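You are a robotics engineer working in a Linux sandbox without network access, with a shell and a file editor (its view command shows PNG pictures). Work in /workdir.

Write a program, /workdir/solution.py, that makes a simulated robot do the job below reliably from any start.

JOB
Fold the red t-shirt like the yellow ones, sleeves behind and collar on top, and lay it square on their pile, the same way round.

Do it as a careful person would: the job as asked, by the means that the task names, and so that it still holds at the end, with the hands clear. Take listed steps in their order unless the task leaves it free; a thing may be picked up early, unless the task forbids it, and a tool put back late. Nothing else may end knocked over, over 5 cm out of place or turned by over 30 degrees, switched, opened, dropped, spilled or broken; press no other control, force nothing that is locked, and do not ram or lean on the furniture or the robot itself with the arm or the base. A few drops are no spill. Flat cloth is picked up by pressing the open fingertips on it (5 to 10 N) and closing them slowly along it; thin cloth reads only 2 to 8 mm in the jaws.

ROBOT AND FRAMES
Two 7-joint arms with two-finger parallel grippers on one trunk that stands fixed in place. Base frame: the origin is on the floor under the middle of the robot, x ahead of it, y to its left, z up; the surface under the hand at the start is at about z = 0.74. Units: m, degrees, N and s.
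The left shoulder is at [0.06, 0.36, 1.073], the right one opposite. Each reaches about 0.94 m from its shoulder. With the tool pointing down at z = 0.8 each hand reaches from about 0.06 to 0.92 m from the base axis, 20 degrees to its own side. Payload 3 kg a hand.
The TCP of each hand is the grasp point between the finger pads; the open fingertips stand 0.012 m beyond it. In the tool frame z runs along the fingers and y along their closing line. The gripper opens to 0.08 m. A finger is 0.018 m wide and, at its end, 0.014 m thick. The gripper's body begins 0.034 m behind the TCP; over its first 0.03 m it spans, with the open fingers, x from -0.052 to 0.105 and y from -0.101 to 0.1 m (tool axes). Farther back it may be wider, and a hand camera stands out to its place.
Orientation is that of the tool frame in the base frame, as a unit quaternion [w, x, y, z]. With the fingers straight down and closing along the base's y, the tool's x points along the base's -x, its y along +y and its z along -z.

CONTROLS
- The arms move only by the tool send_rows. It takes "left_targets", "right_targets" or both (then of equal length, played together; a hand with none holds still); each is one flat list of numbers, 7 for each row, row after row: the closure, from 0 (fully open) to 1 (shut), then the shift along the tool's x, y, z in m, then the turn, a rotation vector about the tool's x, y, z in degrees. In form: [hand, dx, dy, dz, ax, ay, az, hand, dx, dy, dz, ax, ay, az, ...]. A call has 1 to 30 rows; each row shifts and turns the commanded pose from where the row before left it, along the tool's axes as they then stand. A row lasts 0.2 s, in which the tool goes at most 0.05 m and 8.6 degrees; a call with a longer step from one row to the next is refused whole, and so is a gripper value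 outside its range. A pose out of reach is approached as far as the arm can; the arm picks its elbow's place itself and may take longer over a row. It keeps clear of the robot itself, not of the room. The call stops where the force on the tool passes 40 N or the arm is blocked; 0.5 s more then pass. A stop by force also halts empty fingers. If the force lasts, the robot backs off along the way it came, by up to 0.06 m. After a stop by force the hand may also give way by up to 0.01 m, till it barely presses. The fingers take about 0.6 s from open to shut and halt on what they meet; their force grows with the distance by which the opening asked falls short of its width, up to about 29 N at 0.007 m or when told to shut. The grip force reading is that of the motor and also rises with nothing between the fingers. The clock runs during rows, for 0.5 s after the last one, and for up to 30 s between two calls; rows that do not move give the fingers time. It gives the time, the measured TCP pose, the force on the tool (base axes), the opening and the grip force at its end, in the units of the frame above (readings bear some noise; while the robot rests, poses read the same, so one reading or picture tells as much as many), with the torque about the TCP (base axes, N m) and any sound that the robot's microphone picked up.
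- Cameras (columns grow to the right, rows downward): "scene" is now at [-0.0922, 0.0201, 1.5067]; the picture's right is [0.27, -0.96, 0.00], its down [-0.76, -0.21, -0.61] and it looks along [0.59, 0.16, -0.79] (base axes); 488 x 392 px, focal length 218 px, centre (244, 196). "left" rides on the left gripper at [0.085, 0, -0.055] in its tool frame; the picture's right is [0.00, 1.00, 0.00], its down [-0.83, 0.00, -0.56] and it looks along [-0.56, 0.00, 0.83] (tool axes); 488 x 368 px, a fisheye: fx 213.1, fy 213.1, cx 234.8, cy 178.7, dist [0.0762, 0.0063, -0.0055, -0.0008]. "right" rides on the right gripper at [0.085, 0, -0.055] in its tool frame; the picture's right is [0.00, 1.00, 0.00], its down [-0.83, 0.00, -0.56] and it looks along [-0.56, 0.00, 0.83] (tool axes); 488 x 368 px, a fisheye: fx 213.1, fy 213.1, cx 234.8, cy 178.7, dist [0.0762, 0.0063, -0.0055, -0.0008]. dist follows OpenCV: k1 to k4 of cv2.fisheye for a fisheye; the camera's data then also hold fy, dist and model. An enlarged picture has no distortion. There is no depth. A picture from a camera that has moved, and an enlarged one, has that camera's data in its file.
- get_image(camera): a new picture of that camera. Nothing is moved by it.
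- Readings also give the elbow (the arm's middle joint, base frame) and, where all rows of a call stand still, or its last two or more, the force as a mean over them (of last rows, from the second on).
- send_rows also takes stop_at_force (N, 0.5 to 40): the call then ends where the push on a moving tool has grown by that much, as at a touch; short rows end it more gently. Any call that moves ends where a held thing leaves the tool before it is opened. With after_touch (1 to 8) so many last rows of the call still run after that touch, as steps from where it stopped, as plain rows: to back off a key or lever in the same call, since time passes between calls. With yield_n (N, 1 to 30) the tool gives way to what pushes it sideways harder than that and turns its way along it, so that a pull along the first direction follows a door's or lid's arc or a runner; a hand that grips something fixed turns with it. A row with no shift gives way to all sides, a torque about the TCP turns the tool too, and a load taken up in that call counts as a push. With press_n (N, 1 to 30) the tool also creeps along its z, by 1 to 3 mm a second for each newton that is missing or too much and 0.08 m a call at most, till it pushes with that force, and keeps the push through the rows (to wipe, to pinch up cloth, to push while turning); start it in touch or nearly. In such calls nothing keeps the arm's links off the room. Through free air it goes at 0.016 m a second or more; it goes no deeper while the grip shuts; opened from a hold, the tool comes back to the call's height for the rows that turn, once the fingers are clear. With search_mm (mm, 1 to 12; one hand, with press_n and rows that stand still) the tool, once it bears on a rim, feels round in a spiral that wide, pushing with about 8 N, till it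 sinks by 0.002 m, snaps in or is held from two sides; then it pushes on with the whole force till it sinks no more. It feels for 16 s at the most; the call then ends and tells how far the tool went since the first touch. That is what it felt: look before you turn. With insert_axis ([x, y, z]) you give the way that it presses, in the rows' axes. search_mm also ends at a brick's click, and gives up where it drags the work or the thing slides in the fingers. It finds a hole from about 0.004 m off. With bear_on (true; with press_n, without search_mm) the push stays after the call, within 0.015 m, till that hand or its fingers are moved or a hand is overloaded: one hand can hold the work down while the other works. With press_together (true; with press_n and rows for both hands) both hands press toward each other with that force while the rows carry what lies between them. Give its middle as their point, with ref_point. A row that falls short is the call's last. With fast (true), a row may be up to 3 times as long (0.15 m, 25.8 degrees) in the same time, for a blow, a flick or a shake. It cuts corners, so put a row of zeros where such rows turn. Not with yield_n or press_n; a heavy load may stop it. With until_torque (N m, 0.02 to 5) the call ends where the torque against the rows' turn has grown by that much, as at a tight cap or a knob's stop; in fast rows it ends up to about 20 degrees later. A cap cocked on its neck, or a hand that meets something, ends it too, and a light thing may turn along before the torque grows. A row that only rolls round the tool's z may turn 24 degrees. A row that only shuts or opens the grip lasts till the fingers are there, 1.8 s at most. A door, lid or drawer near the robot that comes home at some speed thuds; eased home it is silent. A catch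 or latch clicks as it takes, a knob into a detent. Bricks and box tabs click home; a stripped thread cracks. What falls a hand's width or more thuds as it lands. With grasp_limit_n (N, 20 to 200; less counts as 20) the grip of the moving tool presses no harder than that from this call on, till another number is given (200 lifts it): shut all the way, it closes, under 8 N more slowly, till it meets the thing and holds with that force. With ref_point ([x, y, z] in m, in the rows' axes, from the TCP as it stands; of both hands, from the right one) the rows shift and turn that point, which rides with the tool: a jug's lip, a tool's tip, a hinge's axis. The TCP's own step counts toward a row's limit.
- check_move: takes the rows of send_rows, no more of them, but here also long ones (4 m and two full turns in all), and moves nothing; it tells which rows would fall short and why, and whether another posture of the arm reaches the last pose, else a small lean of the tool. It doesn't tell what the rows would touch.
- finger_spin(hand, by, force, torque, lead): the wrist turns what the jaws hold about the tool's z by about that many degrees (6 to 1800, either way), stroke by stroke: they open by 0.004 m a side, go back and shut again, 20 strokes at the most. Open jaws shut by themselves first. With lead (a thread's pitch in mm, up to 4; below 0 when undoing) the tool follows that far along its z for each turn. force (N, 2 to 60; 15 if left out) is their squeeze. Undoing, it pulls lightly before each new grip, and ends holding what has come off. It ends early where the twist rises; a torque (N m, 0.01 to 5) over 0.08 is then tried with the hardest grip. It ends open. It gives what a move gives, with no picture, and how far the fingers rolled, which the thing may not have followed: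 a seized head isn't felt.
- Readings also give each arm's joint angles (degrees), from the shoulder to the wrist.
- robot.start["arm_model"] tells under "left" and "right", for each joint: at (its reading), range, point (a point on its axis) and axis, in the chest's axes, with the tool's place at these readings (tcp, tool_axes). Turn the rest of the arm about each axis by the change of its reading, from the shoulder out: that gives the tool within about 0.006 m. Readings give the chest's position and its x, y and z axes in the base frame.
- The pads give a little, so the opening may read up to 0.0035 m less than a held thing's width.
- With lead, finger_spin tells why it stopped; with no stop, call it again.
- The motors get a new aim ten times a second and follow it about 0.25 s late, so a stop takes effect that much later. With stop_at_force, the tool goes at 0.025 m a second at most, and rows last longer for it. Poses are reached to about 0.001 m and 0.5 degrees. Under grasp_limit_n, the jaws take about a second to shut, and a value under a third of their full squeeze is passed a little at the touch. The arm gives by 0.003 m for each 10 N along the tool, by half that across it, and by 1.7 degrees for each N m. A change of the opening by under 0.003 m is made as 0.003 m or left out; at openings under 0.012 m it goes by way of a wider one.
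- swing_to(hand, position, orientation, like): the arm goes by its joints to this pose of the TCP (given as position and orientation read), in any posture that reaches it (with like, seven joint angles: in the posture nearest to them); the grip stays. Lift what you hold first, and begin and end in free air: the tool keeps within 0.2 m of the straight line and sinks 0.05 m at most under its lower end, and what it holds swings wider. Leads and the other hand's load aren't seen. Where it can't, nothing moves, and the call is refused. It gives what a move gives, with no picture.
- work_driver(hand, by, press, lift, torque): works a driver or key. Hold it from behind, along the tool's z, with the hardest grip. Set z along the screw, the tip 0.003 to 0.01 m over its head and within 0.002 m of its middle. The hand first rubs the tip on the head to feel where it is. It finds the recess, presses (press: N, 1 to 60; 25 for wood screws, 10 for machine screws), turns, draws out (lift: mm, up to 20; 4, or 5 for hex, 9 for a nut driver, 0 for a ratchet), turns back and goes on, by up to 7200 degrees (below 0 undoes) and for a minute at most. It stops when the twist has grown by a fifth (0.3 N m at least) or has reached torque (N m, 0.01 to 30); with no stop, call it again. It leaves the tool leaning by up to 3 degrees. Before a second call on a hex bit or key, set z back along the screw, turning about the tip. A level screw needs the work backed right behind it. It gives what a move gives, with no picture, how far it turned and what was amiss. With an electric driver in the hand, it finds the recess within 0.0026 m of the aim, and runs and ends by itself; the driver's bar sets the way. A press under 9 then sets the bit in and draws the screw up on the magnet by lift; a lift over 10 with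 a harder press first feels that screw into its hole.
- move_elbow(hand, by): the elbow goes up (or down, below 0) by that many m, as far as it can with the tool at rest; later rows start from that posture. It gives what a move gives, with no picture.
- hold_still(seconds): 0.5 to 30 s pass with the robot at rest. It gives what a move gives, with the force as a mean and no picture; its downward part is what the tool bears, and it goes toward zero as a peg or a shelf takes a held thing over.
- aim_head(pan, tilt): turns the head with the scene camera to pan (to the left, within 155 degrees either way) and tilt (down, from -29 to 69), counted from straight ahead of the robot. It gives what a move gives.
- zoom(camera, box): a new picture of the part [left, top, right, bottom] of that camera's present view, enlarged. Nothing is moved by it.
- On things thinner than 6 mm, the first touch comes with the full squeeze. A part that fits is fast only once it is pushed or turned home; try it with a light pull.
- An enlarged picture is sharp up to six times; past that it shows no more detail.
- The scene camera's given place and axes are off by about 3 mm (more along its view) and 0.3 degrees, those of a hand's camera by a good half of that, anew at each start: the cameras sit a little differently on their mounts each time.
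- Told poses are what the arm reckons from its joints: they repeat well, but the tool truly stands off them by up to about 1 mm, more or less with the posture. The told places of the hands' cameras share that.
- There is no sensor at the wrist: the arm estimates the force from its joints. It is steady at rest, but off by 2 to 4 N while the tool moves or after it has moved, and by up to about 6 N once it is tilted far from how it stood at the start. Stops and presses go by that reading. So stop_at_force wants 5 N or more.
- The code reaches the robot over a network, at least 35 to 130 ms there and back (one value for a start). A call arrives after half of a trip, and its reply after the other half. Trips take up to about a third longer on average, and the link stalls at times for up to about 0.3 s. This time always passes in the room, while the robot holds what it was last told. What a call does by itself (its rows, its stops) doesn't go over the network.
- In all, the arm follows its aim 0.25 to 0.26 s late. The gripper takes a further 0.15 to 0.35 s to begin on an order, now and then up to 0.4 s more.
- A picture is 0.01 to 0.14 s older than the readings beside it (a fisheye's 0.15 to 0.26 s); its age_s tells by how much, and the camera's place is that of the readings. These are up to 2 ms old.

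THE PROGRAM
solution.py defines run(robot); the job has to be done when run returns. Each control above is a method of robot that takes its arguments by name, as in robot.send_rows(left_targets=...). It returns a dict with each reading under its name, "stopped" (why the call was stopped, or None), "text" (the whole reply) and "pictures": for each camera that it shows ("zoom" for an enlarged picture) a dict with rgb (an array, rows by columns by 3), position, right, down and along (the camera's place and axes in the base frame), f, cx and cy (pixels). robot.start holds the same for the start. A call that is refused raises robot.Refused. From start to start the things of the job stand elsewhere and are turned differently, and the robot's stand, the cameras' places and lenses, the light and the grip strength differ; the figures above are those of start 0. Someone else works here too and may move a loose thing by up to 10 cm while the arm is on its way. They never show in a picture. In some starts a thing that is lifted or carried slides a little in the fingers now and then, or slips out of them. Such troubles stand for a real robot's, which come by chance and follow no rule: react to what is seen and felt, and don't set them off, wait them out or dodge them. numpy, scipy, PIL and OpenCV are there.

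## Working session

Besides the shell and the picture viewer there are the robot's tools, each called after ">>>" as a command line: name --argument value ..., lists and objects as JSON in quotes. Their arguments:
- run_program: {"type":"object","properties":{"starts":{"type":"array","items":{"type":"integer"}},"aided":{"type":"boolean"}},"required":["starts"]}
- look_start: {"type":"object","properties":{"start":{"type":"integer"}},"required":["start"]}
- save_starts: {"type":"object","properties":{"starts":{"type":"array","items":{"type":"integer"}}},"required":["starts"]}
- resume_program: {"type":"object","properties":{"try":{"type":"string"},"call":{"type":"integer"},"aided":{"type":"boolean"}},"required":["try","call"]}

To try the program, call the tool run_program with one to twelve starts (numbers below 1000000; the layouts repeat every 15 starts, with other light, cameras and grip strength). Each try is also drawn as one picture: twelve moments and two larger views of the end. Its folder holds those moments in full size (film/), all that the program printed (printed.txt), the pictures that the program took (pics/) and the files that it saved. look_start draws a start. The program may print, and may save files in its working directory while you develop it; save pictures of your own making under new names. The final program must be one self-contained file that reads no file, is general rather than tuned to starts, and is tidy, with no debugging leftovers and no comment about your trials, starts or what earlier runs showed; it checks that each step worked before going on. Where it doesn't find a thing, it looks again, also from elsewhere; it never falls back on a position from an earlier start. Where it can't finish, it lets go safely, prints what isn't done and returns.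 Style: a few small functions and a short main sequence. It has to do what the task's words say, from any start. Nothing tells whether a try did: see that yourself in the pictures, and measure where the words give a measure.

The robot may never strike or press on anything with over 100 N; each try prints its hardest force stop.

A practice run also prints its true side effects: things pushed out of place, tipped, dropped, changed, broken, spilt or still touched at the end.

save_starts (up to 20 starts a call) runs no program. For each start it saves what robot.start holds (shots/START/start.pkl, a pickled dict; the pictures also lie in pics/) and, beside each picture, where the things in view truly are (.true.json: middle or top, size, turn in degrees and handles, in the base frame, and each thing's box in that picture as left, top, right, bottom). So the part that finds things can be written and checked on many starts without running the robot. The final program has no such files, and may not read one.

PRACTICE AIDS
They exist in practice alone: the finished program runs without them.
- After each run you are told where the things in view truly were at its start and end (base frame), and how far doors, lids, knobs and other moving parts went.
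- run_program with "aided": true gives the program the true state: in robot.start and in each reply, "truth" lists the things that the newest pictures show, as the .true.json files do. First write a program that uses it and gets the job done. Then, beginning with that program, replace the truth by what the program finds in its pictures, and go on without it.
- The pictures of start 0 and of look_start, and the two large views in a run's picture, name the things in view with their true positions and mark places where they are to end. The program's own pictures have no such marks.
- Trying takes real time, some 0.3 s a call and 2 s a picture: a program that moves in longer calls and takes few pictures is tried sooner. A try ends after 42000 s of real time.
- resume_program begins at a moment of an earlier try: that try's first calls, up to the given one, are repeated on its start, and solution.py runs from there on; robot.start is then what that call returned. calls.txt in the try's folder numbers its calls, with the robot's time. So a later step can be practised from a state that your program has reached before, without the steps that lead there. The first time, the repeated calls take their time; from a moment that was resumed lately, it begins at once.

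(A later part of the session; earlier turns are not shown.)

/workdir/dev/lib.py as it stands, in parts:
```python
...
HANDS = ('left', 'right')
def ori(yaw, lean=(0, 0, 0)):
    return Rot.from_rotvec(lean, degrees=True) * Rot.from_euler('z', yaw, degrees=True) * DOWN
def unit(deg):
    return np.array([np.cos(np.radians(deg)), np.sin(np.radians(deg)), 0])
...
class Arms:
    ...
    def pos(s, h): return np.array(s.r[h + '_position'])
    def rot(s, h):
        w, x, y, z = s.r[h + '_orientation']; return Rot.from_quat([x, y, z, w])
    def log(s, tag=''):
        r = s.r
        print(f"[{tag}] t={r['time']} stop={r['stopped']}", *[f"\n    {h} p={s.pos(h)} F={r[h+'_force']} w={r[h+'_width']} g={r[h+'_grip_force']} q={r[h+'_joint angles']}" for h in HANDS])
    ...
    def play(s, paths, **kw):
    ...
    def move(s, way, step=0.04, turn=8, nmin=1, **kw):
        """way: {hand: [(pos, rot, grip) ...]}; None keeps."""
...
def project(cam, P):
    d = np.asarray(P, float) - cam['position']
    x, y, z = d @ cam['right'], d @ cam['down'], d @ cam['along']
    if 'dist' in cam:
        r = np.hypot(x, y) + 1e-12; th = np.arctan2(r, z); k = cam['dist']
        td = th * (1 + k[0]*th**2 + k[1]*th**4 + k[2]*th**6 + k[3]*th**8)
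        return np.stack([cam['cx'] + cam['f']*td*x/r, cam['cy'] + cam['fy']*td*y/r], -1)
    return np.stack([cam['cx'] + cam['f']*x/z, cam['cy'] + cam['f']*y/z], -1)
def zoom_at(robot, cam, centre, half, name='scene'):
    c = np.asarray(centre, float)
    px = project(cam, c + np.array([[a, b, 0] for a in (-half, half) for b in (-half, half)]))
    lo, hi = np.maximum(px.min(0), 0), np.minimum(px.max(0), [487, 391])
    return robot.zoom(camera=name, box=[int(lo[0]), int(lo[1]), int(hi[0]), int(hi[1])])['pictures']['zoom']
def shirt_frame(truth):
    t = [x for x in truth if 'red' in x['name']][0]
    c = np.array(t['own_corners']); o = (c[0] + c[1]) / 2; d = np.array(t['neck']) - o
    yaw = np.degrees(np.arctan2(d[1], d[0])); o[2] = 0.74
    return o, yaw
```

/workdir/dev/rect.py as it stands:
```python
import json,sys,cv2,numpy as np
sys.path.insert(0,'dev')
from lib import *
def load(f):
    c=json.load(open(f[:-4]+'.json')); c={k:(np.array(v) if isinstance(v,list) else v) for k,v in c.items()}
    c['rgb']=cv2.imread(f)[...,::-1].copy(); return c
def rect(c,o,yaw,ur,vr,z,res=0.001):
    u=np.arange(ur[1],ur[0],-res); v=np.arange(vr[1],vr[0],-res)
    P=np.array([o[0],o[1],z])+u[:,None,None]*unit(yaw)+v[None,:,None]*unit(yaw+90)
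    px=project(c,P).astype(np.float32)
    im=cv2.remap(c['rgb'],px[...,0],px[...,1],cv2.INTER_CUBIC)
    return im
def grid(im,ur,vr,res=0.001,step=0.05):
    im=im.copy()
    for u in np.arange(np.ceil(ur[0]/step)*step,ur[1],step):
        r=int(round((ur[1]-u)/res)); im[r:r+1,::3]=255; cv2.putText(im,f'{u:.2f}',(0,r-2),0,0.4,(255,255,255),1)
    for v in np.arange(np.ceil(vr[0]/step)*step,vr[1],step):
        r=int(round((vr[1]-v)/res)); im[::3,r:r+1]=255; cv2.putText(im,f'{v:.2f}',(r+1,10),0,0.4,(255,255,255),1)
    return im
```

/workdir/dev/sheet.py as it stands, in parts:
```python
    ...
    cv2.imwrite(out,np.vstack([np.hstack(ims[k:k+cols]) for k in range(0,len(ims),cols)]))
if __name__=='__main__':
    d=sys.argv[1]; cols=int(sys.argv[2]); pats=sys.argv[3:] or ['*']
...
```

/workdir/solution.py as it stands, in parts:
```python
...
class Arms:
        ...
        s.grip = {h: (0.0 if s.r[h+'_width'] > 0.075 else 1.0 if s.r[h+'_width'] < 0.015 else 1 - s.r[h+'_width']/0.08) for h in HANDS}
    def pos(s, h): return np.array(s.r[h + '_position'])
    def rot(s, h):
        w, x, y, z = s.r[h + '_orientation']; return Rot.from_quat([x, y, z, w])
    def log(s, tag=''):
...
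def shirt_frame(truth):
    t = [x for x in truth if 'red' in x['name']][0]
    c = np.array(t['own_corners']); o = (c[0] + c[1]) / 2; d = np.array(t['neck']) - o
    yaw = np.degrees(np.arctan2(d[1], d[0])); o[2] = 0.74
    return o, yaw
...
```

View /workdir/view/a.png

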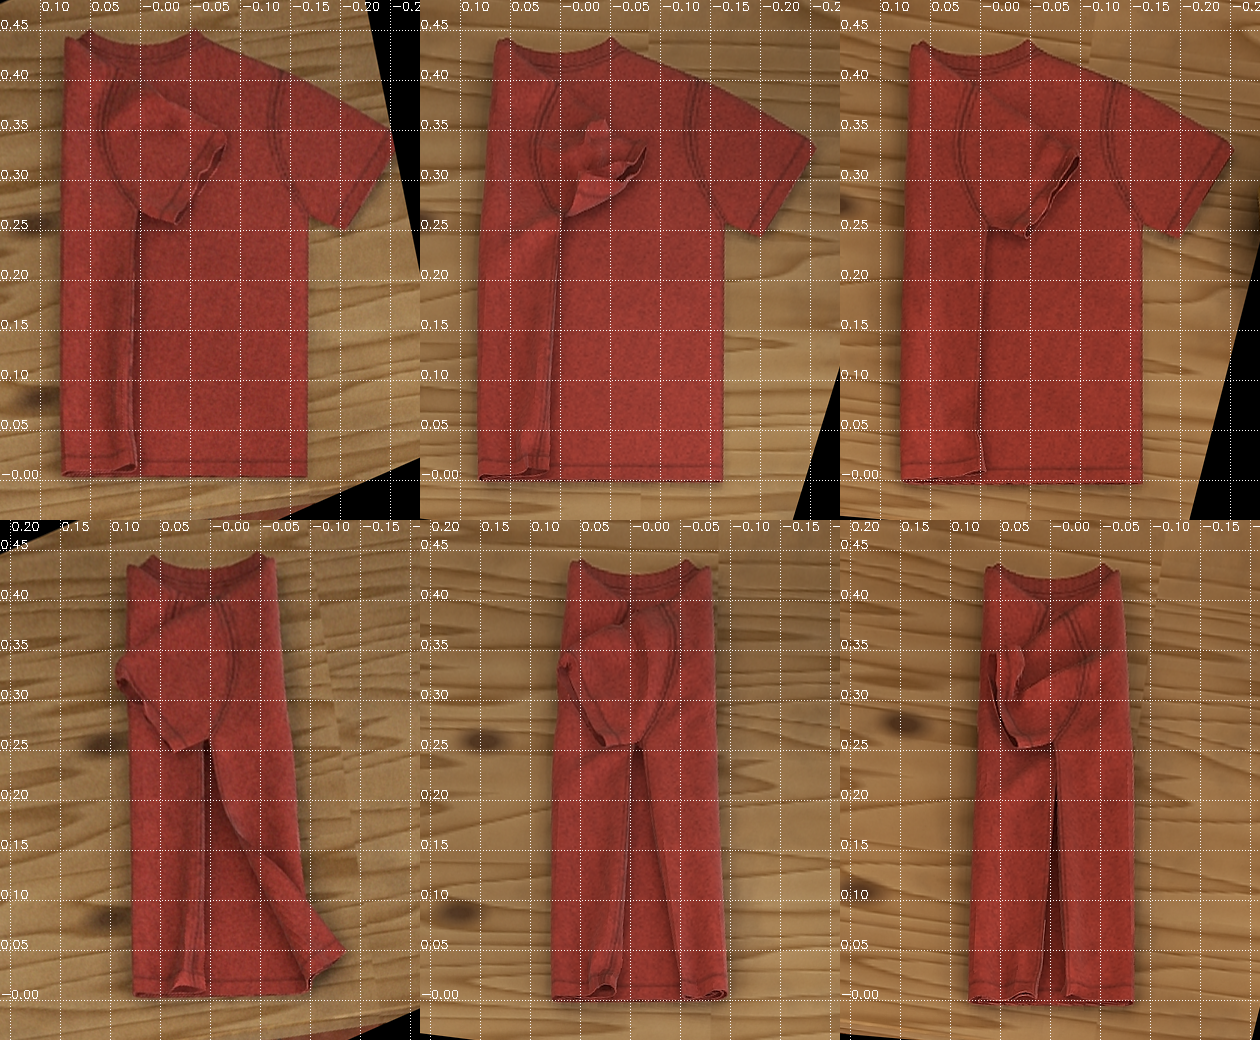

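```bash
cd /workdir; cat > dev/see.py <<'EOF'
TABLE = 0.74
_log = open('log.txt', 'a')
def say(*a): print(*a, file=_log, flush=True)
def _alog(s, tag=''):
    r = s.r
    say(f"[{tag}] t={r['time']} real={time.time()-T0:.0f} stop={r['stopped']}", *[f"\n    {h} p={s.pos(h)} F={r[h+'_force']} w={r[h+'_width']} g={r[h+'_grip_force']} q={r[h+'_joint angles']}" for h in HANDS])
Arms.log = _alog
T0 = time.time()
def u2(deg): return unit(deg)[:2]
def at(p, h): return np.array([p[0], p[1], TABLE + h])
def colour_mask(rgb, colour):
    r, g, b = cv2.split(cv2.GaussianBlur(rgb.astype(np.float32), (0, 0), 0.8) + 2)
    if colour == 'red':
        return (r * b > 1.35 * g * g) & (g < 0.56 * r)
    return (r * b < 0.68 * g * g) & (b < 0.55 * g) & (g < r)
def plan_view(cam, image, centre, half, z, cell=0.001, limit=None):
    a = np.arange(-half, half + cell / 2, cell)
    X, Y = np.meshgrid(centre[0] + a, centre[1] + a)
    px = project(cam, np.dstack([X, Y, np.full_like(X, z)])).astype(np.float32)
    h, w = image.shape[:2]
    seen = (px[..., 0] > 1) & (px[..., 0] < w - 2) & (px[..., 1] > 1) & (px[..., 1] < h - 2)
    if 'dist' in cam:
        seen &= (px[..., 1] < cam['cy'] + 0.22 * cam['f']) & (np.hypot(px[..., 0] - cam['cx'], px[..., 1] - cam['cy']) < 1.05 * cam['f'])
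    return cv2.remap(image.astype(np.float32), px[..., 0], px[..., 1], cv2.INTER_LINEAR), seen
def outline(cam, colour, centre, half, z, cell=0.001):
    m, seen = plan_view(cam, colour_mask(cam['rgb'], colour), centre, half, z, cell)
    m = ((m > 0.5) & seen).astype(np.uint8)
    m = cv2.morphologyEx(m, cv2.MORPH_OPEN, np.ones((3, 3), np.uint8))
    cs = cv2.findContours(m, cv2.RETR_EXTERNAL, cv2.CHAIN_APPROX_NONE)[0]
    if not cs: return None
    return max(cs, key=cv2.contourArea)[:, 0] * cell + np.asarray(centre[:2]) - half
class Shape:
    def __init__(s, pts, about):
        s.pts = pts
        d = np.roll(pts, -12, 0) - np.roll(pts, 12, 0)
        ang = np.degrees(np.arctan2(d[:, 1], d[:, 0]))
        wrap = lambda a: (a + 45) % 90 - 45
        yaw = max(np.arange(-45, 45), key=lambda a: np.exp(-(wrap(ang - a) / 4) ** 2).sum())
        off = wrap(ang - yaw); yaw += off[abs(off) < 8].mean()
        s.yaw = about + wrap(yaw - about)
        s.U, s.V = u2(s.yaw), u2(s.yaw + 90)
        s.u, s.v = pts @ s.U, pts @ s.V
        s.u0, s.u1, s.v0, s.v1 = s.u.min(), s.u.max(), s.v.min(), s.v.max()
        s.mid = s.xy((s.u0 + s.u1) / 2, (s.v0 + s.v1) / 2)
    def xy(s, u, v): return u * s.U + v * s.V
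    def side(s, sign, u):
        return sign * (sign * s.v[abs(s.u - u) < 0.004]).max()
    def end(s, sign, v):
        return sign * (sign * s.u[abs(s.v - v) < 0.004]).max()
def find(robot, colour, z=0.003):
    cam = robot.get_image(camera='scene')['pictures']['scene']
    pts = outline(cam, colour, (0.55, -0.1), 0.75, TABLE + z, 0.004)
    c = (pts.min(0) + pts.max(0)) / 2; half = np.ptp(pts, axis=0).max() / 2 + 0.04
    px = project(cam, np.c_[pts, np.full(len(pts), TABLE + z)])
    lo, hi = np.maximum(px.min(0) - 12, 0), np.minimum(px.max(0) + 12, [487, 391])
    zoom = robot.zoom(camera='scene', box=[int(v) for v in (*lo, *hi)])['pictures']['zoom']
    return outline(zoom, colour, c, half, TABLE + z)
def local_shift(cam, pts, p, z=0.003, half=0.05, slack=0.025):
    m, seen = plan_view(cam, colour_mask(cam['rgb'], 'red'), p, half, TABLE + z)
    n = int(round(2 * (half + slack) / 0.001)) + 1
    exp = np.full((n, n), -1, np.float32)
    cv2.fillPoly(exp, [np.round((pts - p + half + slack) / 0.001).astype(np.int32)], 1)
    score = cv2.matchTemplate(exp, ((2 * m - 1) * seen).astype(np.float32), cv2.TM_CCORR) / max(seen.sum(), 1)
    a = slack - np.arange(len(score)) * 0.001
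    X, Y = np.meshgrid(a, a)
    i = np.argmax(score - 40 * (X * X + Y * Y))
    return np.array([X.flat[i], Y.flat[i]]), score.flat[i]
def red(truth): return [x for x in truth if 'red' in x['name']][0]
EOF
cat > dev/e3.py <<'EOF'
def c_of(w): return 1 - w / 0.08
def park(A, mid):
    y = np.clip(mid[1], -0.1, 0.1)
    A.move({'left': [(at((0.48, y + 0.27), 0.27), ori(0), None)], 'right': [(at((0.48, y - 0.27), 0.27), ori(0), None)]}, step=0.048)
def pinch(robot, A, shape, grips, w, gap, thick=0.003, press=7, lean=None):
    """grips: hand -> (edge point, outward angle, tool yaw)"""
    R = {h: ori(g[2], lean[h] if lean else (0, 0, 0)) for h, g in grips.items()}
    mid = {h: g[0] + u2(g[1]) * (gap - w / 2) for h, g in grips.items()}
    A.move({h: [(at(mid[h], 0.10), R[h], c_of(w)), (at(mid[h], 0.045 + thick), R[h], None), (None, None, None)] for h in grips}, step=0.048)
    shift = {}
    for h in grips:
        shift[h], fit = local_shift(robot.get_image(camera=h)['pictures'][h], shape.pts, grips[h][0], thick)
        say('shift', h, shift[h], round(float(fit), 3)); mid[h] = mid[h] + shift[h]
    A.move({h: [(at(mid[h], 0.025 + thick), R[h], None), (at(mid[h], 0.016 + thick), R[h], None)] for h in grips})
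    n = int(np.ceil(w / 0.005))
    paths = {h: [(A.pos(h) - unit(grips[h][1]) * t * (w / 2 - 0.002), A.rot(h), c_of(w * (1 - t))) for t in [0] * 4 + list(np.arange(1, n + 1) / n) + [1, 1]] for h in grips}
    A.play(paths, press_n=press); A.log('pinched')
    return shift
def let_go(A, dirs, sweep, w=0.02):
    A.play({h: [(A.pos(h), A.rot(h), c_of(w))] * 3 + [(A.pos(h) + unit(d) * sweep * t, A.rot(h), c_of(w)) for t in (.25, .5, .75, 1)] + [(A.pos(h) + unit(d) * sweep + Z * z, A.rot(h), c_of(w)) for z in (0.03, 0.07, 0.11)] for h, d in dirs.items()})
    A.log('released')
def fold_side(robot, A, S, s, hw, f):
    far, near = ('left', 'right') if s > 0 else ('right', 'left')
    v_side = np.median([S.side(s, S.u0 + d) for d in (0.03, 0.06, 0.09, 0.12, 0.15, 0.18)])
    v_mid = v_side - s * hw
    hem = S.end(-1, v_side - s * 0.02)
    tip = S.pts[np.argmax(s * S.v + 0.2 * S.u)]
    out = s * (S.v - v_side) > 0.015
    low = S.pts[out][np.argmax((0.3 * s * S.v - S.u)[out])]
    d = low - tip; normal = np.degrees(np.arctan2(d[1], d[0])) - s * 90
    a = (normal - (S.yaw + s * 90) + 180) % 360 - 180
    say('cuff', np.linalg.norm(d), a, 'tip', tip @ S.U - hem, tip @ S.V - v_mid)
    edge = {far: (tip + 0.33 * d, a), near: (S.xy(hem + 0.016, S.side(s, hem + 0.02)), 0)}
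    w, gap = 0.03, -0.002
    shift = pinch(robot, A, S, {h: (e, S.yaw + s * 90 + a, S.yaw + a) for h, (e, a) in edge.items()}, w, gap)
    extra = {far: 0.017, near: 0.009}
    def arc(h, t):
        p = A.pos(h)[:2]; r = s * ((p - shift[h]) @ S.V - v_mid) - f - extra[h]
        return at(p + s * S.V * r * (np.cos(t) - 1), 0.016 + 0.012 * t / np.pi + 0.75 * r * np.sin(t)), ori(S.yaw + edge[h][1] * np.cos(t)), 1.0
    A.move({h: [arc(h, t) for t in np.linspace(0, np.pi, 13)[1:]] for h in HANDS}); A.log('down')
    let_go(A, {h: S.yaw - s * 90 - edge[h][1] for h in HANDS}, 0.04)
def fold_half(robot, A, S, e, w, gap):
    """e=+1: collar end goes over; -1: hem end goes over"""
    u_at = S.u1 - 0.04 if e > 0 else S.u0 + 0.02
    v = {'left': S.side(1, u_at) - 0.02, 'right': S.side(-1, u_at) + 0.02}
    sg = {'left': 1, 'right': -1}
    out = S.yaw + (0 if e > 0 else 180)
    grips = {h: (S.xy(S.end(e, v[h]), v[h]), out, S.yaw - 90 * sg[h]) for h in HANDS}
    lean = {h: -unit(S.yaw) * sg[h] * 8 for h in HANDS}
    shift = pinch(robot, A, S, grips, w, gap, thick=0.005, lean=lean)
    hem = np.median([S.end(-1, x) for x in np.linspace(v['right'], v['left'], 7)])
    fold = hem + 0.214 + e * 0.012
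    def arc(h, t):
        p = A.pos(h)[:2]; r = (p - shift[h]) @ S.U - fold
        return at(p + S.U * r * (np.cos(t) - 1), 0.018 + 0.016 * t / np.pi + 0.72 * abs(r) * np.sin(t)), A.rot(h), 1.0
    ts = np.linspace(0, np.pi, 19)[1:]
    way = {h: [arc(h, t) for t in ts] for h in HANDS}
    A.move({h: way[h][:10] for h in HANDS}); A.log('mid'); robot.get_image(camera='left')
    A.move({h: way[h][10:] for h in HANDS}); A.log('down'); robot.get_image(camera='left')
    let_go(A, {h: out + 180 for h in HANDS}, 0.05, 0.025)
def carry(robot, A, B, where, flip, pile, pile_yaw, w=0.05, gap=-0.002, drag=0.02):
    """B.yaw points to the collar. where: (a, b) grip place in half lengths/widths."""
    h = 'right'; a, b = where
    hl, hb = (B.u1 - B.u0) / 2, (B.v1 - B.v0) / 2
    rel = np.degrees(np.arctan2(b * hb, a * hl)); out = B.yaw + rel
    d = B.pts - B.mid; band = abs(d @ u2(out + 90)) < 0.005
    r = (d[band] @ u2(out)).max(); back = -(d[band] @ u2(out)).min()
    edge = B.mid + r * u2(out)
    out2 = pile_yaw + (-rel if flip else rel)
    turn = (out2 + (180 if flip else 0) - out + 180) % 360 - 180
    cands = [(out + 90 + 180 * k, t) for k in range(-3, 4) for t in (turn, turn - 360, turn + 360)]
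    yaw0, turn = min(cands, key=lambda c: max(abs(c[0] - 85), abs(c[0] + c[1] - 35)) + 0.3 * abs(c[1]))
    say('carry', rel, out, out2, yaw0, turn, 'size', 2 * hl, 2 * hb)
    A.move({'left': [(at((0.5, 0.3), 0.25), ori(-60), None)], h: [(at(edge, 0.15), ori(np.clip(yaw0, -100, 100)), None)]}, step=0.048)
    shift = pinch(robot, A, B, {h: (edge, out, yaw0)}, w, gap, thick=0.010, press=9)[h]
    robot.get_image(camera=h)
    p0 = A.pos(h)[:2]; r0 = (p0 - shift - B.mid) @ u2(out); L = r0 + back
    way = [(at(p0 - u2(out) * L * 0.8 * (1 - np.cos(t)), 0.02 + (L + 0.0) * np.sin(t)), None, None) for t in np.linspace(0, np.pi / 2, 7)[1:]]
    H = 0.044
    top = L + H + 0.05
    way.append((at(way[-1][0], top), None, None))
    A.move({h: way}, step=0.035)
    A.log('lifted'); cam = robot.start['pictures']['scene']
    zoom_at(robot, cam, A.pos(h) - 0.13 * Z, 0.16)
    land = pile - u2(out2) * (back + drag); endp = pile + u2(out2) * r0
    p1 = A.pos(h); n = int(max(abs(turn) / 8, np.linalg.norm(at(land, top) - p1) / 0.03)) + 3
    sm = lambda t: t * t * (3 - 2 * t) * 0.3 + 0.7 * t
    A.move({h: [(p1 + (at(land, top) - p1) * sm(t), ori(yaw0 + turn * t), None) for t in np.arange(1, n + 1) / n], 'left': [(at((0.55, -0.02), 0.16), ori(-90, (-35, 0, 0)), 0.0)] * n}, step=0.049, turn=8.5) if False else A.move({h: [(p1 + (at(land, top) - p1) * sm(t), ori(yaw0 + turn * t), None) for t in np.arange(1, n + 1) / n]})
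    A.log('over'); zoom_at(robot, cam, A.pos(h) - 0.13 * Z, 0.16); robot.get_image(camera='left')
    way = [(at(land + (endp - land) * t, H + 0.022 + (L - 0.01) * (1 - t ** 1.5)), None, None) for t in np.linspace(0, 1, 13)]
    A.move({h: way[:9]}, step=0.03); zoom_at(robot, cam, at(pile, 0.08), 0.16); robot.get_image(camera=h)
    A.move({h: way[9:]}, step=0.03); A.log('laid'); robot.get_image(camera=h)
    let_go(A, {h: out2}, 0.05, 0.03)
    A.move({h: [(at(pile + np.array([0.0, 0.0]), 0.28), ori(np.clip(yaw0 + turn, -80, 80)), 0.0)]}, step=0.048)
    A.move({h: [(at(pile + np.array([0.0, 0.0]), 0.28), ori(0, (0, 25, 0)), 0.0)]}, step=0.048)
    robot.zoom(camera=h, box=[100, 0, 370, 260])
    A.move({h: [(at((0.6, -0.1), 0.35), ori(0), 0.0)]}, step=0.048)
    zoom_at(robot, cam, at(pile, 0.05), 0.16)
def run(robot):
    A = Arms(robot)
    T = robot.start['truth']; x = red(T)['centre'][0]
    e, where = {0.553: (1, (-1, 0)), 0.565: (1, (1, 0)), 0.547: (1, (-1, 1)), 0.526: (-1, (-1, 0)), 0.539: (-1, (1, 0)), 0.599: (-1, (0, 1)), 0.537: (1, (0, 1)), 0.52: (-1, (-1, 1))}[x]
    S = Shape(find(robot, 'red'), 0); say('yaw', S.yaw, shirt_frame(T))
    hw = np.median([S.side(1, S.u0 + d) - S.side(-1, S.u0 + d) for d in (0.05, 0.1, 0.15)]) / 2; say('hw', hw)
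    for s in (1, -1):
        fold_side(robot, A, S, s, hw, 0.09)
        park(A, S.mid); S = Shape(find(robot, 'red'), S.yaw)
        say('widths', np.array([S.side(1, S.u0 + d) - S.side(-1, S.u0 + d) for d in (0.02, 0.1, 0.2, 0.3, 0.4)]), 'len', S.u1 - S.u0, S.yaw)
    fold_half(robot, A, S, e, 0.04 if e > 0 else 0.032, -0.002)
    park(A, S.mid); B = Shape(find(robot, 'red', 0.008), S.yaw + (180 if e > 0 else 0))
    Y = [t for t in robot.get_image(camera='scene')['truth'] if 'yellow' in t['name']]; Y = max(Y, key=lambda t: t['centre'][2])
    carry(robot, A, B, where, e < 0, np.array(Y['centre'][:2]), Y['yaw'] + 90)
EOF
cat dev/lib.py dev/see.py dev/e3.py > solution.py
cat > dev/t1.py <<'EOF'
import sys,pickle,json,glob; sys.path.insert(0,'dev')
import os; os.chdir('/tmp'); exec(open('/workdir/solution.py').read()); os.chdir('/workdir')
from rect import load
for i in range(15):
    d=pickle.load(open(f'shots/{i}/start.pkl','rb')); T=json.load(open(f'shots/{i}/pics/000_scene.true.json'))['things']
    o,yaw=shirt_frame(T); cam=d['pictures']['scene']
    pts=outline(cam,'red',(0.55,-0.1),0.75,0.743,0.004); c=(pts.min(0)+pts.max(0))/2
    S=Shape(outline(cam,'red',c,0.32,0.743),0)
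    y=outline(cam,'yellow',(0.55,-0.1),0.75,0.77,0.004)
    print(i,round(S.yaw-yaw,1),S.xy(S.u0,(S.v0+S.v1)/2)-o[:2],round(S.u1-S.u0,3),round(S.v1-S.v0,3),'Y',(y.min(0)+y.max(0))/2-T[1]['centre'][:2],np.ptp(y,axis=0))
cam=load('runs/004_start0/pics/008_right.png'); z=load('runs/003_start0/pics/001_zoom.png')
pts=outline(z,'red',(0.53,0.09),0.32,0.743)
print(local_shift(cam,pts,np.array([0.30,0.225])))
cam=load('runs/004_start0/pics/007_left.png'); print(local_shift(cam,pts,np.array([0.59,0.32])))
EOF
python3 dev/t1.py
```

```text
0 -0.9 [-0.0049 -0.0011] 0.443 0.503 Y [-0.01  -0.004] [0.244 0.224]
1 -0.1 [ 0.005  -0.0008] 0.444 0.505 Y [-0.001  0.004] [0.236 0.224]
2 -0.1 [0.0009 0.0026] 0.44 0.503 Y [-0.009  0.015] [0.232 0.2  ]
3 -0.0 [-0.0031  0.0043] 0.443 0.504 Y [-0.009  0.009] [0.232 0.212]
4 -0.7 [0.0055 0.0095] 0.445 0.503 Y [0.002 0.008] [0.228 0.204]
5 -1.5 [-0.0036  0.0082] 0.443 0.501 Y [-0.015  0.009] [0.228 0.208]
6 0.4 [-0.0032 -0.0012] 0.437 0.501 Y [-0.009  0.008] [0.228 0.216]
7 -0.3 [-0.0045  0.0077] 0.446 0.502 Y [-0.006  0.007] [0.244 0.236]
8 0.2 [0.0037 0.0037] 0.445 0.504 Y [-0.003  0.008] [0.252 0.244]
9 -0.0 [0.0001 0.0021] 0.437 0.495 Y [-0.009  0.014] [0.244 0.236]
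10 -0.0 [-0.0032  0.001 ] 0.45 0.511 Y [-0.005  0.008] [0.244 0.224]
11 -0.6 [0.0014 0.0058] 0.44 0.499 Y [-0.003  0.01 ] [0.256 0.244]
12 0.2 [-0.0005 -0.003 ] 0.437 0.503 Y [-0.007  0.01 ] [0.232 0.212]
13 -0.1 [ 0.0035 -0.0001] 0.448 0.507 Y [-0.004  0.007] [0.228 0.216]
14 0.0 [ 0.0102 -0.0048] 0.448 0.503 Y [0.003 0.001] [0.248 0.232]
(array([-0.002,  0.006]), np.float64(0.990616901147723))
(array([0.001, 0.006]), np.float64(0.9933698208701747))
```

```bash
cd /workdir; cat > dev/fake.py <<'EOF'
"""Kinematic stand-in: checks row limits and the program's flow on drawn outlines."""
import sys,pickle,json,os,copy,numpy as np,cv2
from scipy.spatial.transform import Rotation as Rot
def u2(d): return np.array([np.cos(np.radians(d)),np.sin(np.radians(d))])
HALF=[(0,.1665),(.26,.1665),(.247,.203),(.337,.256),(.432,.068),(.447,.053),(.43,0)]
FOLD=[(0,.09),(.425,.09),(.432,.068),(.447,.053),(.43,0)]
def both(l,r): return np.array(l+[(u,-v) for u,v in r[::-1]])
class Fake:
    class Refused(Exception): pass
    def __init__(s,i,up=False):
        s.start=pickle.load(open(f'/workdir/shots/{i}/start.pkl','rb'))
        s.T=json.load(open(f'/workdir/shots/{i}/pics/000_scene.true.json'))['things']; s.start['truth']=s.T
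        c=np.array(s.T[0]['own_corners']); s.o=(c[0]+c[1])[:2]/2; d=np.array(s.T[0]['neck'][:2])-s.o; s.yaw=np.degrees(np.arctan2(d[1],d[0]))
        s.r={k:v for k,v in s.start.items() if k not in('pictures','arm_model')}; s.stage=0; s.t=0; s.up=up; s.calls=0
        s.P={h:np.array(s.r[h+'_position']) for h in('left','right')}
        s.R={h:Rot.from_quat(np.roll(s.r[h+'_orientation'],-1)) for h in s.P}; s.c={h:0 for h in s.P}; s.trace=[]
        s.start['pictures']={n:s.render(s.cam(n)) for n in ('scene','left','right')}
    def polys(s):
        M=np.array([u2(s.yaw),u2(s.yaw+90)]); Y=s.T[1]; MY=np.array([u2(Y['yaw']+90),u2(Y['yaw']+180)])
        b=both([(-.115,.09),(.092,.09),(.098,.068),(.113,.053),(.096,0)],[(-.115,.09),(.092,.09),(.098,.068),(.113,.053),(.096,0)])
        out=[(b@MY+Y['centre'][:2],0.775,(190,152,62))]
        st=s.stage
        if st<3: p=[both(HALF,HALF),both(FOLD,HALF),both(FOLD,FOLD)][st]@M+s.o; z=0.743
        elif st==3: p=((b+(0.33,0)) if s.up else (-b+(0.10,0)))@M+s.o; z=0.748
        else: p=b@MY+Y['centre'][:2]; z=0.79
        return out+[(p,z,(160,62,52))]
    def cam(s,n):
        c={k:v for k,v in s.start['pictures'][n].items()}
        if n!='scene':
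            R=s.R[n]; c.update(position=s.P[n]+R.apply([0.085,0,-0.055]),right=R.apply([0,1,0]),down=R.apply([-0.827,0,-0.562]),along=R.apply([-0.562,0,0.827]))
        return c
    def render(s,c):
        h,w=c['rgb'].shape[:2]; X,Y=np.meshgrid(np.arange(w),np.arange(h)); x=(X-c['cx'])/c['f']; y=(Y-c['cy'])/c['f']; z=np.ones_like(x)
        if 'dist' in c:
            td=np.hypot(x,y)+1e-9; th=td.copy(); k=c['dist']
            for _ in range(8): th=np.minimum(td/(1+k[0]*th**2+k[1]*th**4+k[2]*th**6+k[3]*th**8),1.5)
            x,y,z=x/td*np.sin(th),y/td*np.sin(th),np.cos(th)
        D=x[...,None]*c['right']+y[...,None]*c['down']+z[...,None]*c['along']; im=np.empty((h,w,3),np.uint8); im[:]=(170,126,78)
        for p,zz,col in s.polys():
            t=(zz-c['position'][2])/np.minimum(D[...,2],-1e-3); W=c['position'][:2]+t[...,None]*D[...,:2]
            g=np.zeros((2000,2000),np.uint8); cv2.fillPoly(g,[np.round((p+1)*1000).astype(np.int32)],1)
            m=cv2.remap(g,((W[...,0]+1)*1000).astype(np.float32),((W[...,1]+1)*1000).astype(np.float32),cv2.INTER_NEAREST)>0
            im[m]=col
        c['rgb']=im; return c
    def reply(s,**k):
        s.calls+=1
        for h in s.P:
            s.r[h+'_position']=list(s.P[h]); s.r[h+'_orientation']=list(np.roll(s.R[h].as_quat(),1)); s.r[h+'_width']=max(0.08*(1-s.c[h]),0.003); s.r[h+'_grip_force']=25.0*(s.c[h]>0.99)
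        s.r['time']=round(s.t,1); return {**s.r,'pictures':{},'truth':s.T,**k}
    def get_image(s,camera): return s.reply(pictures={camera:s.render(s.cam(camera))})
    def zoom(s,camera,box):
        c=s.cam(camera); c.pop('dist',None); k=min(488/(box[2]-box[0]),392/(box[3]-box[1])); assert k>0
        c.update(f=c['f']*k,cx=(c['cx']-(box[0]+box[2])/2)*k+244,cy=(c['cy']-(box[1]+box[3])/2)*k+196,rgb=np.zeros((392,488,3)))
        return s.reply(pictures={'zoom':s.render(c)})
    def hold_still(s,seconds): s.t+=seconds; return s.reply()
    def aim_head(s,pan,tilt): return s.reply()
    def send_rows(s,left_targets=None,right_targets=None,fast=False,**kw):
        rows={h:np.reshape(t,(-1,7)) for h,t in(('left',left_targets),('right',right_targets)) if t is not None}
        n={len(r) for r in rows.values()}; assert len(n)==1; n=n.pop(); assert 1<=n<=30; opened=False
        for i in range(n):
            for h,r in rows.items():
                c,d,a=r[i,0],r[i,1:4],r[i,4:]; k=3 if fast else 1
                assert 0<=c<=1,c; assert np.linalg.norm(d)<=0.05*k,(h,i,d); assert np.linalg.norm(a)<=8.6*k,(h,i,a)
                s.P[h]=s.P[h]+s.R[h].apply(d); s.R[h]=s.R[h]*Rot.from_rotvec(a,degrees=True)
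                opened|=s.c[h]>0.99 and c<0.99; s.c[h]=c
            s.t+=0.2; s.trace.append((s.t,{h:(s.P[h].copy(),s.R[h]) for h in s.P}))
        s.stage+=opened; s.t+=0.6; return s.reply()
if __name__=='__main__':
    os.chdir('/tmp'); src=open('/workdir/solution.py').read()
    for a in sys.argv[1:]:
        open('log.txt','w').close(); g={}; exec(src,g); r=Fake(int(a.rstrip('u')),a.endswith('u')); g['run'](r)
        print('==',a,'time',round(r.t),'calls',r.calls,'stage',r.stage); print(''.join(l for l in open('log.txt') if l[0] not in ' ['))
EOF
python3 dev/fake.py 2 6 7 5u 10u 12u 0 14u 2>&1 | grep -v shift | head -120
```

```text
== 2 time 80 calls 58 stage 4
yaw 1.1060109918801473 (array([ 0.322 , -0.0715,  0.74  ]), np.float64(0.9900358927783924))
hw 0.16657514265548817
cuff 0.10358571330062848 29.668025109368045 tip 0.33821507618660146 0.2543906519607091
widths [0.2562 0.2562 0.2562 0.3272 0.23  ] len 0.4479249572529645 1.1382084056896176
cuff 0.103353761421634 -29.438964171695943 tip 0.3369864217380435 -0.2549452547895561
widths [0.1792 0.1792 0.1802 0.1802 0.1801] len 0.4477798202972954 1.11185298183549
carry 180.0 361.1076660201776 185.0 91.10766602017759 -176.1076660201776 size 0.22777259368002045 0.1816729211753865

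== 6 time 81 calls 58 stage 4
yaw 7.322263493404037 (array([0.3355, 0.0165, 0.74  ]), np.float64(7.346044834819984))
hw 0.16694036938510995
cuff 0.10241581909060729 28.540585492457296 tip 0.3391010861186901 0.25215720627167876
widths [0.2575 0.2576 0.2575 0.3262 0.2298] len 0.4480862248701958 7.296078110326917
cuff 0.1030776406404417 -30.12973228824444 tip 0.33692750560229406 -0.2544025479151757
widths [0.1811 0.1807 0.1817 0.1805 0.1806] len 0.44824215313813404 7.267636692408672
carry 0.0 187.25408655165273 12.0 97.25408655165273 -175.25408655165273 size 0.22870047017367234 0.18135536603498917

== 7 time 82 calls 58 stage 4
yaw 23.349245052603038 (array([ 0.334 , -0.1145,  0.74  ]), np.float64(23.380316436483305))
hw 0.16696193952040148
cuff 0.10160708636704432 30.45754764183232 tip 0.3353732086273035 0.25318965725279236
widths [0.2571 0.2571 0.2579 0.3264 0.2327] len 0.44769110384540106 23.30474034280853
cuff 0.10394710193170346 -31.045081501646507 tip 0.3376511500842061 -0.25526313348855434
widths [0.1808 0.1812 0.1812 0.1804 0.1805] len 0.44802993881640507 23.454674550772523
carry 141.61328063360926 344.9549837430793 165.61328063360926 74.95498374307931 -179.34170310947005 size 0.22864042373677232 0.18113189341038646

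== 5u time 79 calls 58 stage 4
yaw 5.1178888870932155 (array([ 0.2955, -0.043 ,  0.74  ]), np.float64(5.152620257113842))
hw 0.1667654859629986
cuff 0.10207840124139873 29.50626619285572 tip 0.33764984381240015 0.2537878572898502
widths [0.2578 0.2572 0.2571 0.3258 0.2346] len 0.4470636716589667 5.108618768658474
cuff 0.10245974819410789 -29.92281575919361 tip 0.33794726855286966 -0.2551173547161625
widths [0.1818 0.1813 0.181  0.1804 0.1817] len 0.4486055710851358 5.173026667806617
carry 180.0 185.10048428934883 -170.0 95.10048428934886 -175.10048428934883 size 0.2272387761445227 0.18161683757187255

== 10u time 80 calls 58 stage 4
yaw -2.4340214043606423 (array([0.308, 0.006, 0.74 ]), np.float64(-2.5067399366360568))
hw 0.1667532364907787
cuff 0.10331021246711287 29.49512754183388 tip 0.3389108084834125 0.2537589761694403
widths [0.2566 0.2573 0.2566 0.3263 0.2336] len 0.4466621287257961 -2.675415499357591
cuff 0.10187246929372033 -28.674165365885415 tip 0.33747284877483896 -0.25297228144541584
widths [0.1805 0.1811 0.1805 0.1804 0.1813] len 0.4466317928962025 -2.607105391181989
carry 0.0 -2.6501931679301975 -18.0 87.3498068320698 -195.34980683206982 size 0.22756156707862718 0.18108383951042958

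== 12u time 75 calls 58 stage 4
yaw 2.0158650419730435 (array([0.368, 0.046, 0.74 ]), np.float64(1.9794809340938486))
hw 0.16623144089913522
cuff 0.10358571330062848 28.758171059275185 tip 0.33911935245938885 0.2534059257325646
widths [0.2564 0.2572 0.2564 0.3264 0.2291] len 0.4470634336106418 1.9345080697713684
cuff 0.10511898020814316 -29.718434481980637 tip 0.33869942746877046 -0.2535515402570823
widths [0.1803 0.181  0.1804 0.1802 0.1804] len 0.44717835716019727 2.043514171300025
carry 90.0 92.10497232389702 -79.0 2.104972323897016 8.895027676102984 size 0.22816911827190234 0.18133512227045356

== 0 time 81 calls 58 stage 4
yaw 7.131468155843137 (array([0.3075, 0.06  , 0.74  ]), np.float64(7.14958572111499))
hw 0.16676467864745909
cuff 0.10160708636704424 29.061739149721518 tip 0.33800680087246004 0.2538727164970893
widths [0.2568 0.2566 0.257  0.3257 0.2317] len 0.4473502352430737 7.044475507700447
cuff 0.1026937193795219 -29.363915900675522 tip 0.33827126257413637 -0.25452456622090436
widths [0.18   0.1801 0.1802 0.1797 0.18  ] len 0.44773035020342156 7.143192197920598
carry 90.0 277.0112142949904 75.0 187.0112142949904 -202.0112142949904 size 0.22876837873877653 0.18112730931867077

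== 14u time 78 calls 58 stage 4
yaw -1.7897645361988381 (array([0.2885, 0.0405, 0.74  ]), np.float64(-1.7796185696441593))
hw 0.16702784271903023
cuff 0.10064790112068923 29.627845733333515 tip 0.3368983057498282 0.25460935056419765
widths [0.2571 0.2563 0.2563 0.3252 0.2314] len 0.44729367688189264 -1.823264613052551
cuff 0.10187246929372033 -29.52631625219044 tip 0.33745799617972244 -0.2541012775525989
widths [0.1801 0.1793 0.1802 0.1803 0.1803] len 0.4480937237334639 -1.7898949629345111
carry 141.6108677218237 139.7547383477311 -162.6108677218237 49.75473834773109 -122.36560606955479 size 0.22875489793057158 0.18123826154821315
```

>>> run_program --starts '[2,6,7,0,5,10,12,14]' --aided true

```text
start 2: the program ran to its end; ended at 88 s after 58 calls; force stops 0; side effects: none; picture: runs/006_start2/film.png
truly, at the start (base frame, m): small red t-shirt middle [0.553, -0.068, 0.742], its own corners (two of the hem, then the upper outer ends) [[0.325, -0.238, 0.742], [0.319, 0.095, 0.742], [0.663, 0.187, 0.743], [0.672, -0.318, 0.743]], the middle of its top edge [0.756, -0.064, 0.742], 100% lying open; folded yellow t-shirt middle [0.497, -0.513, 0.771], turned -85.0 degrees; folded yellow t-shirt middle [0.509, -0.505, 0.75], turned -87.0 degrees
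truly, at the end (base frame, m): small red t-shirt middle [0.52, -0.472, 0.79], its own corners (two of the hem, then the upper outer ends) [[0.54, -0.333, 0.758], [0.648, -0.36, 0.752], [0.474, -0.468, 0.823], [0.462, -0.517, 0.797]], the middle of its top edge [0.537, -0.509, 0.807], 29% lying open

start 6: the program ran to its end; ended at 87 s after 58 calls; force stops 0; side effects: none; picture: runs/006_start6/film.png
truly, at the start (base frame, m): small red t-shirt middle [0.565, 0.046, 0.742], its own corners (two of the hem, then the upper outer ends) [[0.357, -0.149, 0.742], [0.314, 0.182, 0.742], [0.647, 0.311, 0.743], [0.711, -0.19, 0.743]], the middle of its top edge [0.766, 0.072, 0.742], 100% lying open; folded yellow t-shirt middle [0.403, -0.434, 0.771], turned -78.0 degrees; folded yellow t-shirt middle [0.413, -0.422, 0.75], turned -80.0 degrees
truly, at the end (base frame, m): small red t-shirt middle [0.357, -0.364, 0.785], its own corners (two of the hem, then the upper outer ends) [[0.469, -0.37, 0.794], [0.414, -0.532, 0.791], [0.334, -0.333, 0.746], [0.343, -0.268, 0.766]], the middle of its top edge [0.321, -0.23, 0.742], 25% lying open

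start 7: the program crashed; ended at 35 s after 22 calls; force stops 0; side effects: none; picture: runs/006_start7/film.png
truly, at the start (base frame, m): small red t-shirt middle [0.547, -0.022, 0.742], its own corners (two of the hem, then the upper outer ends) [[0.4, -0.267, 0.742], [0.268, 0.038, 0.742], [0.552, 0.255, 0.743], [0.752, -0.208, 0.743]], the middle of its top edge [0.733, 0.058, 0.742], 100% lying open; folded yellow t-shirt middle [0.44, -0.491, 0.771], turned -66.0 degrees; folded yellow t-shirt middle [0.447, -0.485, 0.75], turned -68.0 degrees
truly, at the end (base frame, m): small red t-shirt middle [0.538, -0.021, 0.747], its own corners (two of the hem, then the upper outer ends) [[0.346, -0.148, 0.764], [0.335, -0.093, 0.758], [0.659, -0.031, 0.748], [0.612, 0.075, 0.757]], the middle of its top edge [0.726, 0.054, 0.742], 53% lying open; folded yellow t-shirt middle [0.447, -0.485, 0.75], turned -68.0 degrees; folded yellow t-shirt middle [0.44, -0.491, 0.771], turned -66.0 degrees
Traceback (most recent call last):
  File "solution.py", line 241, in run
    say('widths', np.array([S.side(1, S.u0 + d) - S.side(-1, S.u0 + d) for d in (0.02, 0.1, 0.2, 0.3, 0.4)]), 'len', S.u1 - S.u0, S.yaw)
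                            ~~~~~~^^^^^^^^^^^^^
  File "solution.py", line 112, in side
    return sign * (sign * s.v[abs(s.u - u) < 0.004]).max()
                  ~~~~~~~~~~~~~~~~~~~~~~~~~~~~~~~~~~~~~~^^
ValueError: zero-size array to reduction operation maximum which has no identity

start 0: the program ran to its end; ended at 89 s after 58 calls; force stops 0; side effects: none; picture: runs/006_start0/film.png
truly, at the start (base frame, m): small red t-shirt middle [0.537, 0.089, 0.742], its own corners (two of the hem, then the upper outer ends) [[0.328, -0.105, 0.742], [0.287, 0.225, 0.742], [0.62, 0.354, 0.743], [0.682, -0.147, 0.743]], the middle of its top edge [0.738, 0.114, 0.742], 100% lying open; folded yellow t-shirt middle [0.556, -0.37, 0.771], turned -105.0 degrees; folded yellow t-shirt middle [0.566, -0.37, 0.75], turned -107.0 degrees
truly, at the end (base frame, m): small red t-shirt middle [0.548, -0.37, 0.798], its own corners (two of the hem, then the upper outer ends) [[0.633, -0.375, 0.789], [0.538, -0.326, 0.783], [0.591, -0.323, 0.798], [0.594, -0.406, 0.8]], the middle of its top edge [0.661, -0.369, 0.783], 27% lying open; folded yellow t-shirt middle [0.556, -0.37, 0.771], turned -105.0 degrees; folded yellow t-shirt middle [0.566, -0.37, 0.75], turned -107.0 degrees

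start 5: the program ran to its end; ended at 95 s after 58 calls; force stops 0; side effects: none; picture: runs/006_start5/film.png
truly, at the start (base frame, m): small red t-shirt middle [0.526, -0.022, 0.742], its own corners (two of the hem, then the upper outer ends) [[0.31, -0.209, 0.742], [0.281, 0.123, 0.742], [0.618, 0.239, 0.743], [0.663, -0.263, 0.743]], the middle of its top edge [0.728, -0.004, 0.742], 100% lying open; folded yellow t-shirt middle [0.569, -0.475, 0.771], turned -80.0 degrees; folded yellow t-shirt middle [0.58, -0.463, 0.75], turned -83.0 degrees
truly, at the end (base frame, m): small red t-shirt middle [0.569, -0.475, 0.801], its own corners (two of the hem, then the upper outer ends) [[0.649, -0.445, 0.79], [0.653, -0.491, 0.805], [0.575, -0.427, 0.8], [0.597, -0.515, 0.797]], the middle of its top edge [0.657, -0.457, 0.785], 22% lying open

start 10: the program ran to its end; ended at 94 s after 58 calls; force stops 0; side effects: none; picture: runs/006_start10/film.png
truly, at the start (base frame, m): small red t-shirt middle [0.539, -0.004, 0.742], its own corners (two of the hem, then the upper outer ends) [[0.301, -0.16, 0.742], [0.315, 0.172, 0.742], [0.665, 0.243, 0.743], [0.643, -0.261, 0.743]], the middle of its top edge [0.742, -0.013, 0.742], 100% lying open; folded yellow t-shirt middle [0.395, -0.374, 0.771], turned -108.0 degrees; folded yellow t-shirt middle [0.404, -0.372, 0.75], turned -111.0 degrees
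truly, at the end (base frame, m): small red t-shirt middle [0.379, -0.276, 0.781], its own corners (two of the hem, then the upper outer ends) [[0.379, -0.407, 0.783], [0.334, -0.339, 0.806], [0.437, -0.267, 0.752], [0.358, -0.185, 0.751]], the middle of its top edge [0.468, -0.163, 0.742], 29% lying open

start 12: the program ran to its end; ended at 89 s after 58 calls; force stops 0; side effects: none; picture: runs/006_start12/film.png
truly, at the start (base frame, m): small red t-shirt middle [0.599, 0.054, 0.742], its own corners (two of the hem, then the upper outer ends) [[0.374, -0.12, 0.742], [0.362, 0.212, 0.742], [0.705, 0.31, 0.743], [0.722, -0.194, 0.743]], the middle of its top edge [0.802, 0.061, 0.742], 100% lying open; folded yellow t-shirt middle [0.431, -0.438, 0.771], turned -79.0 degrees; folded yellow t-shirt middle [0.442, -0.425, 0.75], turned -81.0 degrees
truly, at the end (base frame, m): small red t-shirt middle [0.435, -0.401, 0.785], its own corners (two of the hem, then the upper outer ends) [[0.5, -0.316, 0.742], [0.526, -0.461, 0.789], [0.441, -0.388, 0.788], [0.492, -0.216, 0.743]], the middle of its top edge [0.531, -0.384, 0.783], 32% lying open

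start 14: the program ran to its end; ended at 86 s after 58 calls; force stops 0; side effects: none; picture: runs/006_start14/film.png
truly, at the start (base frame, m): small red t-shirt middle [0.52, 0.033, 0.742], its own corners (two of the hem, then the upper outer ends) [[0.283, -0.126, 0.742], [0.294, 0.207, 0.742], [0.643, 0.282, 0.743], [0.627, -0.223, 0.743]], the middle of its top edge [0.723, 0.027, 0.742], 100% lying open; folded yellow t-shirt middle [0.565, -0.439, 0.771], turned -111.0 degrees; folded yellow t-shirt middle [0.574, -0.435, 0.75], turned -114.0 degrees
truly, at the end (base frame, m): small red t-shirt middle [0.58, -0.407, 0.789], its own corners (two of the hem, then the upper outer ends) [[0.695, -0.364, 0.75], [0.62, -0.481, 0.785], [0.598, -0.389, 0.801], [0.639, -0.301, 0.741]], the middle of its top edge [0.686, -0.44, 0.781], 30% lying open
truly, parts that move: small spray bottle trigger turns from 0 (shut) to 20 (open) degrees: -0 at the start, -0 to -0 on the way, -0 at the end
```

```bash
ls /workdir/runs /workdir/runs/006_start2
```

```text
/workdir/runs:
002_start1
003_start0
004_start0
005_start1
005_start2
005_start3
006_start0
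006_start10
006_start12
006_start14
006_start2
006_start5
006_start6
006_start7

/workdir/runs/006_start2:
calls.txt
film
film.png
log.txt
pics
printed.txt
solution.py
```

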